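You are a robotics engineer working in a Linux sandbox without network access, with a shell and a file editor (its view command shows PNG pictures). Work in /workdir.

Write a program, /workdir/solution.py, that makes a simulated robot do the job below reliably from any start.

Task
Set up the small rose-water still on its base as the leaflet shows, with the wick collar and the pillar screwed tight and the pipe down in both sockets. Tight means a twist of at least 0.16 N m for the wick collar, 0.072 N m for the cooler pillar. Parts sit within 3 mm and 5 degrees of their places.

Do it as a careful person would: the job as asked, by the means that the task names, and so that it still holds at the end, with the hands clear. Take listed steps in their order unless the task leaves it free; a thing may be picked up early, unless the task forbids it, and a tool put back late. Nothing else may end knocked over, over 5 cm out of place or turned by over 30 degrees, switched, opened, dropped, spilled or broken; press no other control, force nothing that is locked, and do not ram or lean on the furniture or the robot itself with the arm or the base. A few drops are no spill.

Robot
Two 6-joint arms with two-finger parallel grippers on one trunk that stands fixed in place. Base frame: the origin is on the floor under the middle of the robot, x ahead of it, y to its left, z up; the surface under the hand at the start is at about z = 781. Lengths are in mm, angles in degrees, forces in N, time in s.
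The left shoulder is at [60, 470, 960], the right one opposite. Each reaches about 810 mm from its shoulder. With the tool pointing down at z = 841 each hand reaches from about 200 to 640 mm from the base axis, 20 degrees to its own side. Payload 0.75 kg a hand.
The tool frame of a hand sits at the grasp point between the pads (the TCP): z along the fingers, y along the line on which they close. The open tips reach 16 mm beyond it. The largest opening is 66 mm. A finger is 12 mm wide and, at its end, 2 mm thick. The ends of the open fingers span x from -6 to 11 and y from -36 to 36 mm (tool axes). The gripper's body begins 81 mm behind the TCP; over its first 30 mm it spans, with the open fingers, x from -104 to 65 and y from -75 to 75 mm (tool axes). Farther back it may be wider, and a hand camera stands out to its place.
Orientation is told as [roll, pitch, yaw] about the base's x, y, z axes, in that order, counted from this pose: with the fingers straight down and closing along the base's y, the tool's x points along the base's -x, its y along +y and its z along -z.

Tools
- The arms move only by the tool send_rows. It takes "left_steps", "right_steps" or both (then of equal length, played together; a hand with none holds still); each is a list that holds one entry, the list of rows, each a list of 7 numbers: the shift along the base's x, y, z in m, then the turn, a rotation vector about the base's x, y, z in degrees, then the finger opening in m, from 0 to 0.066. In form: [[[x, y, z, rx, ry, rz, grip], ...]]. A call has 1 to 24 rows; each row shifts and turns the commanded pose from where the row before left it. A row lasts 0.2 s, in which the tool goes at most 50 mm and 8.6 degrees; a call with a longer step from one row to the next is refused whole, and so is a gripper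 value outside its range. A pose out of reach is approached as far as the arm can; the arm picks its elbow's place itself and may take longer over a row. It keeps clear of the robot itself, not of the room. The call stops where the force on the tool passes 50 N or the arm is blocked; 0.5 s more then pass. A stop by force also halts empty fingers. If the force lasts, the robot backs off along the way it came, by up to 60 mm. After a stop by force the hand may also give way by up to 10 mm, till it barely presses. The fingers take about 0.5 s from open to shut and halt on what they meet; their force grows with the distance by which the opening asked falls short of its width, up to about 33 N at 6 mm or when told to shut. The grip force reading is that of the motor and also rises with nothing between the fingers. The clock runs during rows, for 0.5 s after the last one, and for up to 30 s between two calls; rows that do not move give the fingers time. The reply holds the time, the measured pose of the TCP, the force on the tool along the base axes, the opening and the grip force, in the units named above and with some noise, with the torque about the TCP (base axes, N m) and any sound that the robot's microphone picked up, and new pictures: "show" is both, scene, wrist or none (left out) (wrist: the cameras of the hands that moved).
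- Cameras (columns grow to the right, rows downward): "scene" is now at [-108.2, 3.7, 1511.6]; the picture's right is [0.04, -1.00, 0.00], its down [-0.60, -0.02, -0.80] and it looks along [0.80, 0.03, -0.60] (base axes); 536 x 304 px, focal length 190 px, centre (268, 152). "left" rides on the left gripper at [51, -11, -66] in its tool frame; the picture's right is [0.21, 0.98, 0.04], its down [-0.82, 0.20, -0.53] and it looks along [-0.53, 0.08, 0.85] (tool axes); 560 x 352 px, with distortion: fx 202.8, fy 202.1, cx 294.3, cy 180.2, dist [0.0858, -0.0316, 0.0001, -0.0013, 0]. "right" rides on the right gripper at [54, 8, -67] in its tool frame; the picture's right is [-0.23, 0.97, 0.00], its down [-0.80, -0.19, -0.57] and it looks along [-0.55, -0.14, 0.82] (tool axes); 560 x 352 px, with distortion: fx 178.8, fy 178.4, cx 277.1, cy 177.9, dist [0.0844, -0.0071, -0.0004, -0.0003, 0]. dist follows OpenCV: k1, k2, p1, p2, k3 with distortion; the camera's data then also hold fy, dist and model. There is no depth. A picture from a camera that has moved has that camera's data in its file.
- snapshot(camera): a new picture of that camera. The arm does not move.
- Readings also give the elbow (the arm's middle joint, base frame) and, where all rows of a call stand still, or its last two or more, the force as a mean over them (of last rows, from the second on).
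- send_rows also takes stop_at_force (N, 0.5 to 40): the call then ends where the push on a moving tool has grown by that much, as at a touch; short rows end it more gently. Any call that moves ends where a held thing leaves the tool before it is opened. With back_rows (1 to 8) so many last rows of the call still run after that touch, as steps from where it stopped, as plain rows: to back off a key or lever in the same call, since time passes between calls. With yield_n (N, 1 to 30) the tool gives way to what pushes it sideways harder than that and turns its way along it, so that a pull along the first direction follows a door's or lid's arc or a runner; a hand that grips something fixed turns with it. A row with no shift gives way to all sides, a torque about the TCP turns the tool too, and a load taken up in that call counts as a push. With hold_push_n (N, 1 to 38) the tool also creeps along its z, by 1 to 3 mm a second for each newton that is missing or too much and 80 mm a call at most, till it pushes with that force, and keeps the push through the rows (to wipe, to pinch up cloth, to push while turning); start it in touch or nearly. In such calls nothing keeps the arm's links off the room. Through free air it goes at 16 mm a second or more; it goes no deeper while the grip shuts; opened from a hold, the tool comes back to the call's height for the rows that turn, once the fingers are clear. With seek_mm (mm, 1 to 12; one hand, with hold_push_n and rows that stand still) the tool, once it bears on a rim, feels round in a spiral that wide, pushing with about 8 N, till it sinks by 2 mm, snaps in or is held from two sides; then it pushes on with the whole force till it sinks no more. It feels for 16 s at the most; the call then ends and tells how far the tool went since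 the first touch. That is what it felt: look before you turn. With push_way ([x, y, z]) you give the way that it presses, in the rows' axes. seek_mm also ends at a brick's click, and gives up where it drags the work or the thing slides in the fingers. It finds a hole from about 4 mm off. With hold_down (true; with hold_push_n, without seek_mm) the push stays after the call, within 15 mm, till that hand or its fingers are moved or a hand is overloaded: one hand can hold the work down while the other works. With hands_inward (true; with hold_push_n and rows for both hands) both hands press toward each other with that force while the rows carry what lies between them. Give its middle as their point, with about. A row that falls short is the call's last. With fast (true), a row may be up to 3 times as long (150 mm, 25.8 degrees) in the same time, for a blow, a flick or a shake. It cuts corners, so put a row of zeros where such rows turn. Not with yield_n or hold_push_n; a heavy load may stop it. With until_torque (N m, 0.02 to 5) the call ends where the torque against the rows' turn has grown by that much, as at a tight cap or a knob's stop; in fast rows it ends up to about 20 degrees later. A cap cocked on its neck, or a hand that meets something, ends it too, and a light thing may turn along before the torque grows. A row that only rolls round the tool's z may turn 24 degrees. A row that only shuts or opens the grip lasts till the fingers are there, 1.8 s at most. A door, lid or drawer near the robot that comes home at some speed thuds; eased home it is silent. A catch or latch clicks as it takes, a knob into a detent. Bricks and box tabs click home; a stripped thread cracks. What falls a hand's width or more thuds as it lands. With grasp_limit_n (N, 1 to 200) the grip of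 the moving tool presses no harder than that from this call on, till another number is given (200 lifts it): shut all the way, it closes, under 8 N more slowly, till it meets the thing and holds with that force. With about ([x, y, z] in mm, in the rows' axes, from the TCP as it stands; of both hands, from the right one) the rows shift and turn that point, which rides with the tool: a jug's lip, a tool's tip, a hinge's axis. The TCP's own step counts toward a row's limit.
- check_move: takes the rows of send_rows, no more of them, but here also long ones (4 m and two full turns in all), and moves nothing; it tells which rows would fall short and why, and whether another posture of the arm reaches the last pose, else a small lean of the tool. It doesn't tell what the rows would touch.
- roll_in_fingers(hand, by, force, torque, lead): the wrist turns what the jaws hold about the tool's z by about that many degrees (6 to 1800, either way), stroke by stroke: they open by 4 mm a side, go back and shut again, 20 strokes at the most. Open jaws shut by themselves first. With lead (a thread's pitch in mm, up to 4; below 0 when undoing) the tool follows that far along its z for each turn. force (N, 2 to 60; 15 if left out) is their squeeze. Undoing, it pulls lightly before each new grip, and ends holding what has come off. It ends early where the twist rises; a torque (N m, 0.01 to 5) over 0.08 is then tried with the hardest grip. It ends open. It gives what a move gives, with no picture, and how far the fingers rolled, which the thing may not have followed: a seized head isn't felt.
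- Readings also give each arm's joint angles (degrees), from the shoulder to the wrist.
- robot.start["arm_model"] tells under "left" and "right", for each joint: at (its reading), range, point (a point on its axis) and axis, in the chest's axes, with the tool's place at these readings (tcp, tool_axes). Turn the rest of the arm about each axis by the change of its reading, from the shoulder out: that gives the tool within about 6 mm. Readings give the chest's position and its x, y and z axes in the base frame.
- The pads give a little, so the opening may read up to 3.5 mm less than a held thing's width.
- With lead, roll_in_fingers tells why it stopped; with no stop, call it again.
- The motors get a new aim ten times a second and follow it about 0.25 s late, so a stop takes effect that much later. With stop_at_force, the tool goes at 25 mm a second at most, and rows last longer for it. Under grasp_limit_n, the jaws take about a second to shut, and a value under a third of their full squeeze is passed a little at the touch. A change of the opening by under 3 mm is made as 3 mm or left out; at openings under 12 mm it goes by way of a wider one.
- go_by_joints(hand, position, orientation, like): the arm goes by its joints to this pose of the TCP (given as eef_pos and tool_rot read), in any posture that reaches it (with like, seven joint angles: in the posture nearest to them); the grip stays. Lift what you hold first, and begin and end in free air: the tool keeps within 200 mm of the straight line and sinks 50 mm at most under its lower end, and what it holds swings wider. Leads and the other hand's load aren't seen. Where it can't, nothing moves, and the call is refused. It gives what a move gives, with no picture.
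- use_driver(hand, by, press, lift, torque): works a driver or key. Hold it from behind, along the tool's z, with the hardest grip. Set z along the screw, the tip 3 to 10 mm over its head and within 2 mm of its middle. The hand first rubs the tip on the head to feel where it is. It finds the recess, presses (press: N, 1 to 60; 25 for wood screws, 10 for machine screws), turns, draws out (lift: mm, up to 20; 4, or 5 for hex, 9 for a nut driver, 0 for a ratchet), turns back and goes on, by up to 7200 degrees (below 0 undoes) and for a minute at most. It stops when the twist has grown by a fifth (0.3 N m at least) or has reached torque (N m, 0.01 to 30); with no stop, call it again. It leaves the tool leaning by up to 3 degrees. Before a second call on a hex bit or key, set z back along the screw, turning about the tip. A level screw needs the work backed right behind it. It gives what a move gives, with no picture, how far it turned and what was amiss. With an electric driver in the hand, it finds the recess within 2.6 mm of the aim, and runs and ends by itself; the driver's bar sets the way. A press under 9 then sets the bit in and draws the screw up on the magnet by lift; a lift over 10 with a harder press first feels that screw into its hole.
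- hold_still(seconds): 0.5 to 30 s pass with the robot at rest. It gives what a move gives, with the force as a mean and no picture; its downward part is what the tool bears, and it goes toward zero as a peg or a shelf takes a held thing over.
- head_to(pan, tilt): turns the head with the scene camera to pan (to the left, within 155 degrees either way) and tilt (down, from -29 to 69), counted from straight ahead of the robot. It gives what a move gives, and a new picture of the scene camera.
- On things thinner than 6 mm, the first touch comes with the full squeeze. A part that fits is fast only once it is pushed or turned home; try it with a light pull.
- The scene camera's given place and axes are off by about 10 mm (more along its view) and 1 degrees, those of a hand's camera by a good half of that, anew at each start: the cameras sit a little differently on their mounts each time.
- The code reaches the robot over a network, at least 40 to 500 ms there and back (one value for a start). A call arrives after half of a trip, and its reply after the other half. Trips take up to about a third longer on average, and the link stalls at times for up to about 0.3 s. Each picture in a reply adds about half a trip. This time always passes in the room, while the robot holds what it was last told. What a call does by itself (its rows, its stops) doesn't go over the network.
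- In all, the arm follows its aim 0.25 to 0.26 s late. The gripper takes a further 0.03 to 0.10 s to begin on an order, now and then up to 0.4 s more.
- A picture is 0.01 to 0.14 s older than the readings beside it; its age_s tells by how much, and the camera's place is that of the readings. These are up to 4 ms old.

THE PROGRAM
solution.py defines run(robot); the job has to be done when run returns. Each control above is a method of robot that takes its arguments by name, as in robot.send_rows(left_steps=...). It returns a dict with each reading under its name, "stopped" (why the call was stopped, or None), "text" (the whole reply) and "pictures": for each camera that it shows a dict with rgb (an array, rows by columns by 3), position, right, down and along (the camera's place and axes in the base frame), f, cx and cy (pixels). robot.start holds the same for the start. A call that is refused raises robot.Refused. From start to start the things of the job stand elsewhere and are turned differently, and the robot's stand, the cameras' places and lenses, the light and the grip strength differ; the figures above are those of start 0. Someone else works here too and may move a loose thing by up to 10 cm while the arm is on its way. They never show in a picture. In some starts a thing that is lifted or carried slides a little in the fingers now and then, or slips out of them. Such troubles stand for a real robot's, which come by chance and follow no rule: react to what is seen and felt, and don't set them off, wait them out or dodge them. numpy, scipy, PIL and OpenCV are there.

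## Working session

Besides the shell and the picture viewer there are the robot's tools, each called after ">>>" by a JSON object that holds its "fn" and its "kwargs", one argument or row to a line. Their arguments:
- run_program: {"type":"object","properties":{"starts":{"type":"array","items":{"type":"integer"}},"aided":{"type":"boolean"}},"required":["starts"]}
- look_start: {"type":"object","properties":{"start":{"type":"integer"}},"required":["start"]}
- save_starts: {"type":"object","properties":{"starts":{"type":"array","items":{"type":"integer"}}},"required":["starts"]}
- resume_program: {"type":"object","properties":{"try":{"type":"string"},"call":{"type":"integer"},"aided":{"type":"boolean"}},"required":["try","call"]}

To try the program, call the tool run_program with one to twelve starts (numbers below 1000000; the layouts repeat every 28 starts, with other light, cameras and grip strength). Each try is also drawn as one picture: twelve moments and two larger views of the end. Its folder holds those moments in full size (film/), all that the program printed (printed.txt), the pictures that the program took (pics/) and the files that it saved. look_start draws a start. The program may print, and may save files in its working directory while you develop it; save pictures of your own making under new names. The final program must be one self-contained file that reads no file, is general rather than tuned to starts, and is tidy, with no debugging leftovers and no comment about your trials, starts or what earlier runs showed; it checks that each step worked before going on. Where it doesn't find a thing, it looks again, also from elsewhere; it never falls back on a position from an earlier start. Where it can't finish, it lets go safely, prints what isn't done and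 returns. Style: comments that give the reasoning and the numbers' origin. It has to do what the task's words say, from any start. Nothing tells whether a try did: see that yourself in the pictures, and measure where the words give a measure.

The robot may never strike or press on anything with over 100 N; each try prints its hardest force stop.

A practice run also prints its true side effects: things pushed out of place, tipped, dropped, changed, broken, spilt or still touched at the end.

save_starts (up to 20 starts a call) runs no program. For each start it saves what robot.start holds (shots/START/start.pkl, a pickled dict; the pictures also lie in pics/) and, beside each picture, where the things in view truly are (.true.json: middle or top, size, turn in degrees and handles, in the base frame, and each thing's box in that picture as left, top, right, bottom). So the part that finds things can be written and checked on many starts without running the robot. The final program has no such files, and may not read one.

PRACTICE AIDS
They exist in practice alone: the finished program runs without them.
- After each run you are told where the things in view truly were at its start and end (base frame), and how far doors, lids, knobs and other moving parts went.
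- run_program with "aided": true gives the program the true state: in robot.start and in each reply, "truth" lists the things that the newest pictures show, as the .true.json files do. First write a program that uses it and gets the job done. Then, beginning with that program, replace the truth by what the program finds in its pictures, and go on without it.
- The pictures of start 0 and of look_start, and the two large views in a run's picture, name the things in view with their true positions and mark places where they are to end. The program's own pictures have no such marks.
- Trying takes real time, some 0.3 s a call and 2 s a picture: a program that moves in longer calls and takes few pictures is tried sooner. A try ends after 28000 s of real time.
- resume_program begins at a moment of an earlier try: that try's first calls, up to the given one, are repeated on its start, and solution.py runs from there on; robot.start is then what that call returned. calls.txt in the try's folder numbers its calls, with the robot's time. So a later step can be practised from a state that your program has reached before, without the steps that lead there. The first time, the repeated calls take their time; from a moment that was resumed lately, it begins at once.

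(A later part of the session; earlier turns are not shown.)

```bash
cd /workdir; for s in 7 10; do tail -n +14 runs/022_start$s/dbg.txt | grep -v "refit\|above\|inhand" | cut -c1-230; done
```

```text
burner 2.2 [('left', 51, 15)]
   approach [-0.7  1.1 -0.3  0.2  0.3  0.2]
   grip 49.3 50.8 30.3 [-0.3 -0.1 -0.2 -0.   0.2  0.1]
   down 7.1 [-0.8  0.1  8.6] [-5.5, 4.4, 2.2]
   down 4.7 [-0.9  0.1  5. ] [-7.0, 6.6, 1.4]
   down 2.7 [-0.7 -0.   3.2] [-8.0, 5.0, 1.3]
   down 0.7 [0.1 0.2 2.4] [0.5, -0.5, 1.3]
   down -1.3 [0.5 0.4 2.5] [-1.9, 0.5, 3.9]
   down -3.3 [0.6 0.5 2.4] [2.3, -2.1, 8.2]
  TRUE burner [507.0, 59.0, 809.0] yaw -59.0 tilt 2 foot 790.0 est-true [2.  0.3 0.4]
  TRUE burner [507.0, 59.0, 808.0] yaw -59.0 tilt 0 foot 790.0 est-true [ 3.2 -0.7 -0.9]
  TRUE base [515.0, -14.0, 795.0] yaw -83.0 tilt 0 foot 778.0 est-true [1.5 0.5 0.7]
== state burner call 46 t 94.0
burner 21.7 [('right', 24, 40), ('left', 51, 105)]
   approach [ 0.5  0.8  0.8  0.1 -0.2  0.2]
   grip 19.1 24.4 30.4 [-0.6  1.1  0.9  0.2  0.1  0.2]
  meet 8.3 [399. 102. 990.] 24.0
   approach [-0.4 -0.1  0.1  0.2 -0.3 -0.4]
   grip 49.3 50.8 30.0 [-0.4 -0.6  0.2  0.3 -0.4 -0.3]
  meet 6.1 [402.  34. 895.] 28.0
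collar 0.0 [('right', 29, 0)]
   approach [-0.5  0.  -0.7 -0.3  0.4  0.1]
   grip 28.1 29.0 29.8 [ 0.1  0.1 -1.   0.1  0.5  0.2]
first 8.670755004011916 180.0
  TRUE collar [379.0, 9.0, 931.0] yaw 109.0 tilt 33 foot 908.0 est-true [ 2.3  0.7 -0.3]
  TRUE burner [394.0, 29.0, 891.0] yaw -8.0 tilt 29 foot 857.0 est-true [1.6 0.  1.2]
   down 0.7 [0.8 0.3 1. ] [-7.0, -9.5, -0.3]
   down -1.3 [ 0.2 -0.2 -0.7] [-7.2, -10.2, 0.6]
  TRUE collar [385.0, 16.0, 916.0] yaw 110.0 tilt 33 foot 893.0 est-true [ 1.8  0.8 -0.3]
  TRUE burner [394.0, 29.0, 891.0] yaw -7.0 tilt 31 foot 856.0 est-true [ 1.1 -0.3  1. ]
turn 180.0 yaw -69.0 -7.0 rel -62.0 d [ -8. -13.  24.] tilt 33 33 F [-3.6, -9.5, -0.4] T [-0.09, 0.1, 0.01] off [ 1.2 -0.9 -0.7 -0.4 -0.   0.2] 28.1 {}
== state collar on call 107 t 206.3
screw right 11.2 200.0 5.0 19.00135778524927
   approach [-0.1  0.1  0.4 -0.4  0.2  0.4]
turn 200 yaw 92.0 -7.0 rel 99.0 d [ -9. -12.  22.] tilt 33 33 F [-7.0, -10.2, 0.2] T [0.12, -0.03, 0.09] off [-0.1  0.4 -1.  -0.2 -0.2  0.7] 29.5 {}
   back 0 [ 0.2  0.8  0.3  0.   0.  -0.2]
turn 400 yaw -112.0 -7.0 rel -105.0 d [ -8. -11.  22.] tilt 33 33 F [-7.7, -12.3, -0.7] T [0.26, -0.28, 0.07] off [-0.5  0.1 -0.1 -0.4 -0.   0.7] 28.8 {}
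   back 0 [ 0.1 -0.8  0.4 -0.1  0.2 -0.2]
turn 600 yaw 45.0 -7.0 rel 52.0 d [ -8. -11.  21.] tilt 33 33 F [-6.6, -9.9, -1.2] T [0.09, -0.07, 0.16] off [-0.8  0.3 -0.9  0.  -0.1  0.6] 29.5 {}
   back 0 [ 0.9 -0.  -0.4 -0.1 -0.2  0.1]
turn 800 yaw -157.0 -7.0 rel -150.0 d [ -8. -10.  20.] tilt 33 33 F [-7.1, -10.2, 0.0] T [0.26, -0.29, 0.05] off [-0.3 -0.5 -0.3 -0.5 -0.   0.6] 28.4 {}
   back 0 [-0.2  0.3 -0.3 -0.1 -0.   0.4]
turn 1000 yaw 2.0 -7.0 rel 9.0 d [ -7. -10.  19.] tilt 33 33 F [-3.3, -5.9, 0.6] T [-0.19, 0.13, 0.0] off [-0.5 -0.5  0.4 -0.3 -0.1  0.5] 29.5 {}
   back 0 [-0.1 -0.4  0.6 -0.2  0.2  0. ]
STOP stopped in row 8 (right hand): the torque grew by the amount asked; the commanded pose is now the measured one
turn 1054 yaw -34.0 -8.0 rel -26.0 d [ -7. -10.  18.] tilt 33 33 F [-4.6, -5.7, -1.3] T [0.17, -0.17, -0.06] off [0. 0. 0. 0. 0. 0.] 29.2 {'stopped': 'stopped in row 8 (right hand): the torque grew by the amount asked; the command
time_s: 322.8
left_eef_pos: [388.0, 31.8, 882.1]
left_tool_rot: [2.9, -71.9, -133.6]
left_contact_force: [3.7, -2.6, 0.2]
left_ft_torque: [-0.04, 0.06, -0.1]
left_finger_gap: 49.3
left_grip_force: 30.0
left_joint angles: [33.0, 53.5, 0.0, 65.7, 70.6, 87.5, -121.0]
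left_elbow: [292.0, 319.2, 1090.1]

== state seated call 148 t 322.8
burner 2.1 [('left', 51, 10)]
   approach [-0.4  0.4  0.9  0.1  0.2 -0.2]
   grip 49.0 50.8 32.6 [-0.3  0.2  0.8  0.1  0.1 -0.1]
   down 8.6 [0.2 0.4 9. ] [2.2, -1.0, 3.8]
   down 5.7 [0.  0.7 7.8] [3.9, -1.4, 2.9]
   down 3.7 [-0.   1.   5.4] [2.5, -2.0, 3.3]
   down 1.7 [-0.2  0.4  3. ] [-0.6, 0.7, 2.9]
   down -0.3 [0.1 0.6 3. ] [1.3, -0.2, 6.0]
   down -2.3 [0.5 0.7 2.7] [5.1, -1.0, 9.8]
  TRUE burner [545.0, 211.0, 809.0] yaw -65.0 tilt 0 foot 790.0 est-true [-4.1  6.3 -1.2]
  TRUE burner [545.0, 211.0, 809.0] yaw -65.0 tilt 0 foot 790.0 est-true [-4.3  4.7 -3.9]
  TRUE base [518.0, 142.0, 795.0] yaw -111.0 tilt 0 foot 778.0 est-true [-2.9  6.4 -1.2]
== state burner call 44 t 76.4
burner 48.7 [('left', 51, 5), ('right', 51, 180), ('left', 51, 95)]
   approach [ 0.   0.6 -0.   0.  -0.3 -0.1]
   grip 49.0 50.8 33.0 [-0.  -0.  -0.2  0.3 -0.2 -0.1]
```

```bash
cd /workdir; wc -l src/*.py dev/*.py
```

```text
   152 src/a_kinematics.py
   179 src/b_rig.py
   212 src/c_camera.py
   119 src/d_shapes.py
   157 src/e_fit.py
   103 src/f_room.py
   169 src/g_plan.py
   174 src/h_handling.py
     4 dev/an6.py
     5 dev/build.py
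     5 dev/cal2.py
    20 dev/calcheck.py
    22 dev/cam0.py
    22 dev/dbg3.py
    44 dev/design.py
    58 dev/env.py
    20 dev/feas.py
    17 dev/feas2.py
    21 dev/feas3.py
    32 dev/fit2.py
    58 dev/fitkin.py
    67 dev/fitshape.py
    52 dev/kin0.py
    29 dev/lag.py
    15 dev/mont.py
    14 dev/pics.py
     6 dev/plot.py
    18 dev/rec.py
    88 dev/sfm0.py
    10 dev/sh3.py
    15 dev/stiff.py
    21 dev/tab.py
     5 dev/tr.py
     6 dev/x1.py
    12 dev/x10.py
    20 dev/x11.py
    54 dev/x2.py
    37 dev/x3.py
    13 dev/x4.py
     3 dev/x5.py
    38 dev/x6.py
    16 dev/x7.py
    15 dev/x8.py
     3 dev/x9.py
    70 dev/xl.py
  2220 total
```

```bash
cd /workdir; cat src/a_kinematics.py src/b_rig.py
```

```text
from functools import cached_property

import cv2
import numpy as np
from scipy import ndimage, sparse
from scipy.linalg import block_diag
from scipy.sparse.csgraph import connected_components
from scipy.spatial import cKDTree
from scipy.spatial.transform import Rotation

# ======================================================================================
# Geometry and the arms' kinematics (mm and degrees throughout)
# ======================================================================================

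HANDS = ("left", "right")
MIRROR = {"left": -1.0, "right": 1.0}     # joints 1, 4 and 6 of the left arm count the other way
UP = np.array([0.0, 0.0, 1.0])
TOOL_DOWN = np.diag([-1.0, 1.0, -1.0])    # the tool's axes at roll = pitch = yaw = 0
# Link sizes as robot.start["arm_model"] gives them; the upper arm has a 60 mm dog-leg.
UPPER_ARM = np.array([59.6, 0.0, 300.0])
FOREARM = 300.0
WRIST_TO_TCP = 199.9


def norm(v):
    return np.linalg.norm(v, axis=-1)


def unit(v):
    return v / np.maximum(norm(v), 1e-9)[..., None]


def wrap(angle):
    return (angle + 180.0) % 360.0 - 180.0


def heading(v):
    return np.degrees(np.arctan2(v[..., 1], v[..., 0]))


def angle_between(a, b):
    return np.degrees(np.arccos(np.clip((unit(a) * unit(b)).sum(-1), -1, 1)))


def about(axis, angle):
    """Rotation matrices about the coordinate axis 0, 1 or 2."""
    a = np.radians(np.asarray(angle, float))
    i, j = (axis + 1) % 3, (axis + 2) % 3
    rot = np.zeros(a.shape + (3, 3))
    rot[..., axis, axis] = 1
    rot[..., i, i] = rot[..., j, j] = np.cos(a)
    rot[..., j, i] = np.sin(a)
    rot[..., i, j] = -np.sin(a)
    return rot


def turn(vector):
    return Rotation.from_rotvec(np.array(vector, float), degrees=True).as_matrix()


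def turn_vector(rot):
    return Rotation.from_matrix(np.array(rot)).as_rotvec(degrees=True)


def pose(pos=(0, 0, 0), rot=np.eye(3)):
    """4 x 4 transforms; positions and rotations may both come in batches."""
    pos = np.asarray(pos, float)
    out = np.zeros(np.broadcast_shapes(pos.shape[:-1], rot.shape[:-2]) + (4, 4))
    out[..., :3, :3], out[..., :3, 3], out[..., 3, 3] = rot, pos, 1
    return out


def inverse(frame):
    return np.linalg.inv(frame)


def moved(frame, shift):
    return pose(shift) @ frame


def transform(frame, points):
    return points @ np.swapaxes(frame[..., :3, :3], -1, -2) + frame[..., None, :3, 3]


def shoulder(hand):
    return np.array([60.0, -470.0 * MIRROR[hand], 960.0])


def forward(hand, q):
    """Elbow, wrist and tool pose of the ideal arm."""
    q, m = np.asarray(q, float), MIRROR[hand]
    rot = about(2, m * q[..., 0]) @ about(1, q[..., 1])
    elbow = shoulder(hand) + rot @ UPPER_ARM
    rot = rot @ about(1, q[..., 2])
    wrist = elbow + FOREARM * rot[..., 2]
    rot = rot @ about(2, m * q[..., 3]) @ about(1, q[..., 4]) @ about(2, m * q[..., 5])
    return elbow, wrist, pose(wrist + WRIST_TO_TCP * rot[..., 2], rot)


def backward(hand, tool):
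    """Joint angles of the ideal arm (elbow up, wrist bent forward); NaN where out of reach."""
    m, upper = MIRROR[hand], norm(UPPER_ARM)
    w = tool[..., :3, 3] - WRIST_TO_TCP * tool[..., :3, 2] - shoulder(hand)
    cosine = (norm(w) ** 2 - upper ** 2 - FOREARM ** 2) / (2 * upper * FOREARM)
    bend = np.arccos(np.where(np.abs(cosine) <= 1, cosine, np.nan))
    dog_leg = np.arctan2(UPPER_ARM[0], UPPER_ARM[2])
    q1 = heading(w)
    q2 = np.degrees(np.arctan2(norm(w[..., :2]), w[..., 2]) - dog_leg
                    - np.arctan2(FOREARM * np.sin(bend), upper + FOREARM * np.cos(bend)))
    q3 = np.degrees(bend + dog_leg)
    rest = np.swapaxes(about(2, q1) @ about(1, q2 + q3), -1, -2) @ tool[..., :3, :3]
    q4 = heading(rest[..., 2])
    q5 = np.degrees(np.arccos(np.clip(rest[..., 2, 2], -1, 1)))
    q6 = np.degrees(np.arctan2(rest[..., 2, 1], -rest[..., 2, 0]))
    return np.stack([m * q1, q2, q3, m * q4, q5, m * q6], -1)


# What separates an arm's readings from the truth, with the spread to be expected of each term:
# joint zeros (6), the camera on its bracket (shift 3, turn 3), the arm on the trunk (3 and 3).
ERROR_SPREAD = np.array([1, .5, .5, 3, 3, 3, 5, 5, 5, .4, .4, .4, 2.5, 2.5, 2.5, .3, .3, .3])


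def mounting(hand, errors):
    return pose(shoulder(hand) + errors[12:15], turn(errors[15:18])) @ pose(-shoulder(hand))


def true_tool(hand, errors, q):
    return mounting(hand, errors) @ forward(hand, q + errors[:6])[2]


def joints_for(hand, errors, tool):
    return backward(hand, inverse(mounting(hand, errors)) @ tool) - errors[:6]


def difference(a, b):
    """Shift and turn (base axes) that lead from pose b to pose a."""
    return np.concatenate([a[..., :3, 3] - b[..., :3, 3],
                           turn_vector(a[..., :3, :3] @ np.swapaxes(b[..., :3, :3], -1, -2))], -1)


def jacobian(hand, q):
    """Shift and turn of the tool for one degree of each joint."""
    return difference(forward(hand, q + 0.01 * np.eye(6))[2], forward(hand, q)[2]).T / 0.01


def read_joints(hand, reply):
    """Joint readings come in steps of 0.1 degrees (1 mm at the tool); the pose reading refines them."""
    q = np.delete(np.array(reply[hand + "_joint angles"], float), 2)
    rot = Rotation.from_euler("xyz", reply[hand + "_tool_rot"], degrees=True).as_matrix() @ TOOL_DOWN
    miss = difference(pose(reply[hand + "_eef_pos"], rot), forward(hand, q)[2])
    jac = jacobian(hand, q)
    return q + np.linalg.solve(jac.T @ jac + 2 * np.eye(6), jac.T @ miss)
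# ======================================================================================
# Driving the arms
# ======================================================================================

FULL_OPENING = 66.0
PAD = np.array([2.5, 0.0, 16.0])                                 # the middle of the fingertips, in the tool frame
JOINT_STIFFNESS = np.array([0.75, 4.0, 4.0, 0.5, 0.9, 0.5])   # N m a degree, measured by pressing on the table


class Failure(Exception):
    """A step did not work out."""


class Arm:
    def __init__(self, rig, hand):
        self.rig, self.hand = rig, hand
        self.errors = np.zeros(len(ERROR_SPREAD))
        self.load = None               # the thing in the fingers
        self.update()
        self.aim = self.q              # the joint angles that the motors are told
        self.wanted = self.q           # where the joints are meant to be
        self.drag = np.full(6, 0.5)    # for the three big joints: 0 after a move down in angle, 1 after one up
        self.trim = np.zeros((2, 6))   # what the last moves have shown beyond lag(), for either way
        self.opening = FULL_OPENING

    def reading(self, name):
        return self.rig.reply[f"{self.hand}_{name}"]

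    def update(self):
        self.q = read_joints(self.hand, self.rig.reply)
        self.tool = true_tool(self.hand, self.errors, self.q)

    @property
    def frame(self):
        return self.tool

    @property
    def hold(self):
        """The tool's pose in the frame of its load."""
        return inverse(self.load.frame) @ self.tool

    def goes_with(self, other):
        return self is other

    @property
    def gap(self):
        return self.reading("finger_gap")

    @property
    def other(self):
        return next(arm for arm in self.rig.arms.values() if arm is not self)

    def joints_for(self, tool):
        return joints_for(self.hand, self.errors, tool)

    def lag(self, q):
        """Degrees by which the big joints stop beyond their aim, as measured. The shoulder's friction grows
        with the arm's lever: it is 3 degrees (30 mm) when a stretched arm rises."""
        lever = norm((forward(self.hand, q)[1] - shoulder(self.hand))[:2])
        falling, rising = self.trim + [[0.09, 0.0056 * lever, 0.55, 0, 0, 0], [-0.09, 0.0025 * (lever - 350), 0.15, 0, 0, 0]]
        return falling + self.drag * (rising - falling)

    def anchor(self, q):
        """Rows are relative; this absolute move tells where the commanded pose is."""
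        goal = forward(self.hand, q)[2]
        angles = Rotation.from_matrix(goal[:3, :3] @ TOOL_DOWN).as_euler("xyz", degrees=True)
        self.rig.call("go_by_joints", hand=self.hand, position=goal[:3, 3].tolist(), orientation=angles.tolist(),
                      like=np.insert(q, 2, 0).tolist())
        self.aim, self.wanted = q, self.q

    def aims(self, path, push=0.0):
        """Motor aims that lead the joints along a path while the tool bears down with `push` newtons."""
        # A tiny move is not worth turning the shoulder's friction round.
        rate = [12, 5 * (np.abs(np.array(path)[:, 1] - self.wanted[1]).max() > 0.25 or self.drag[1] < 1), 5, 0, 0, 0]
        aims = []
        for q, force in zip(path, np.broadcast_to(push, len(path))):
            self.drag = np.clip(self.drag + (q - self.wanted) * rate, 0, 1)
            self.wanted = q
            aims.append(q - self.lag(q) - force * np.degrees(jacobian(self.hand, q)[2]) / 1000 / JOINT_STIFFNESS)
        return aims

    def follow(self, path, free=True, push=0.0, **options):
        """In free air, whatever the tool ends off its path goes into the trim for the next move."""
        done = self.rig.play({self: self.aims(path, push)}, **options)
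        if free and done:
            shift = (forward(self.hand, self.q)[2] - forward(self.hand, self.wanted)[2])[:3, 3]
            jac = jacobian(self.hand, self.wanted)[:3]
            miss = np.linalg.solve(jac.T @ jac + 0.5 * np.eye(6), jac.T @ shift)
            self.trim = np.clip(self.trim + np.minimum([2 - 2 * self.drag, 2 * self.drag], 1) * miss, -1.5, 1.5)
            self.wanted = self.wanted + miss
        return done

    def line(self, goal, step):
        """Joint angles along the straight line to a pose, `step` mm to a row."""
        start = true_tool(self.hand, self.errors, self.wanted)
        way = difference(goal, start)
        share = np.linspace(0, 1, int(max(norm(way[:3]) / step, norm(way[3:]) / 4)) + 2)[1:, None]
        return self.joints_for(pose(start[:3, 3] + share * way[:3], turn(share * way[3:]) @ start[:3, :3]))

    def glide(self, goal, step=10, **options):
        return self.follow(self.line(goal, step), **options)

    def sweep(self, stations, speed=1.0):
        """Joint angles, one set to a row, straight from station to station, with a soft start and stop."""
        stations = np.vstack([self.wanted, stations])
        fine = np.vstack([np.linspace(a, b, 30) for a, b in zip(stations, stations[1:])])
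        steps = difference(*(forward(self.hand, part)[2] for part in (fine[1:], fine[:-1])))
        rows = np.cumsum(np.r_[0, np.maximum(norm(steps[:, :3]) / 40, norm(steps[:, 3:]) / 7.5) / speed + 1e-6])
        count = int(rows[-1]) + 3
        pace = np.minimum(np.minimum(np.arange(count), np.arange(count)[::-1]) + 1, 3)
        return np.array([np.interp(np.cumsum(pace) / pace.sum() * rows[-1], rows, joint) for joint in fine.T]).T

    def grip(self, opening, **options):
        self.opening = float(np.clip(opening, 0, FULL_OPENING))
        self.rig.play({self: [self.aim]}, rest=1, **options)


class Rig:
    def __init__(self, robot):
        self.robot, self.reply = robot, robot.start
        self.arms = {hand: Arm(self, hand) for hand in HANDS}

    def call(self, control, **arguments):
        self.reply = {**self.reply, "pictures": {}, **getattr(self.robot, control)(**arguments)}
        for arm in self.arms.values():
            arm.update()
        return self.reply

    def views(self):
        views = [View(name, self.reply) for name in self.reply["pictures"]]
        for view in views:
            if view.name in HANDS:
                view.tool, view.frame = view.placed(self.arms[view.name].errors)
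        return views

    def snapshot(self, camera):
        self.call("snapshot", camera=camera)
        return self.views()[0]

    def play(self, paths, rest=0, show=None, **options):
        """Send lists of joint aims as rows; a shorter list waits at its end. Tells whether all rows ran."""
        length = max(len(path) for path in paths.values()) + rest
        rows = {}
        for arm, path in paths.items():
            if not np.isfinite(path).all():
                raise Failure("a move would leave the arm's reach")
            frames = forward(arm.hand, np.vstack([arm.aim, *path] + [path[-1]] * (length - len(path))))[2]
            rows[arm], arm.aim = difference(frames[1:], frames[:-1]), path[-1]
        # A row may span 50 mm and 8.6 degrees; longer ones are cut up.
        cuts = 1 + np.max([np.maximum(norm(r[:, :3]) / 49, norm(r[:, 3:]) / 8.5) for r in rows.values()], 0).astype(int)
        for arm, steps in rows.items():
            steps = np.repeat(steps / cuts[:, None], cuts, 0)
            rows[arm] = np.c_[steps[:, :3] / 1000, steps[:, 3:], np.full(len(steps), arm.opening / 1000)].tolist()
        for first in range(0, cuts.sum(), 24):
            pictures = {"show": show} if show and first + 24 >= cuts.sum() else {}
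            self.call("send_rows", **{arm.hand + "_steps": [rows[arm][first:first + 24]] for arm in rows},
                      **pictures, **options)
            if self.reply["stopped"] or "out of reach" in self.reply["text"]:
                dbg("STOP", self.reply["stopped"] or "out of reach")
                for arm in paths:
                    arm.aim = arm.wanted = arm.q
                return False
        return True


SURVEY = np.array([[39, 24, 55, 18, 108, 85], [4, -26, 121, 36, 70, 49], [-12, -21, 129, 52, 67, 20],
                   [68, -24, 126, -38, 69, 116], [63, 10, 96, -50, 73, 91], [64, -8, 97, -17, 83, 36],
                   [58, -2, 101, -27, 63, 30], [35, 40, 30, -3, 111, -19], [-3, 27, 58, -1, 111, -94],
                   [-18, 0, 100, 20, 68, -104], [-10, -25, 110, 10, 85, -20]], float)


def survey(rig):
    views = []
    for q in SURVEY:
        rig.play({arm: arm.aims(arm.sweep(q)) for arm in rig.arms.values()}, rest=1, show="wrist")
        views += rig.views()
    rig.call("head_to", pan=0, tilt=48)
    views += rig.views()
    return views
```

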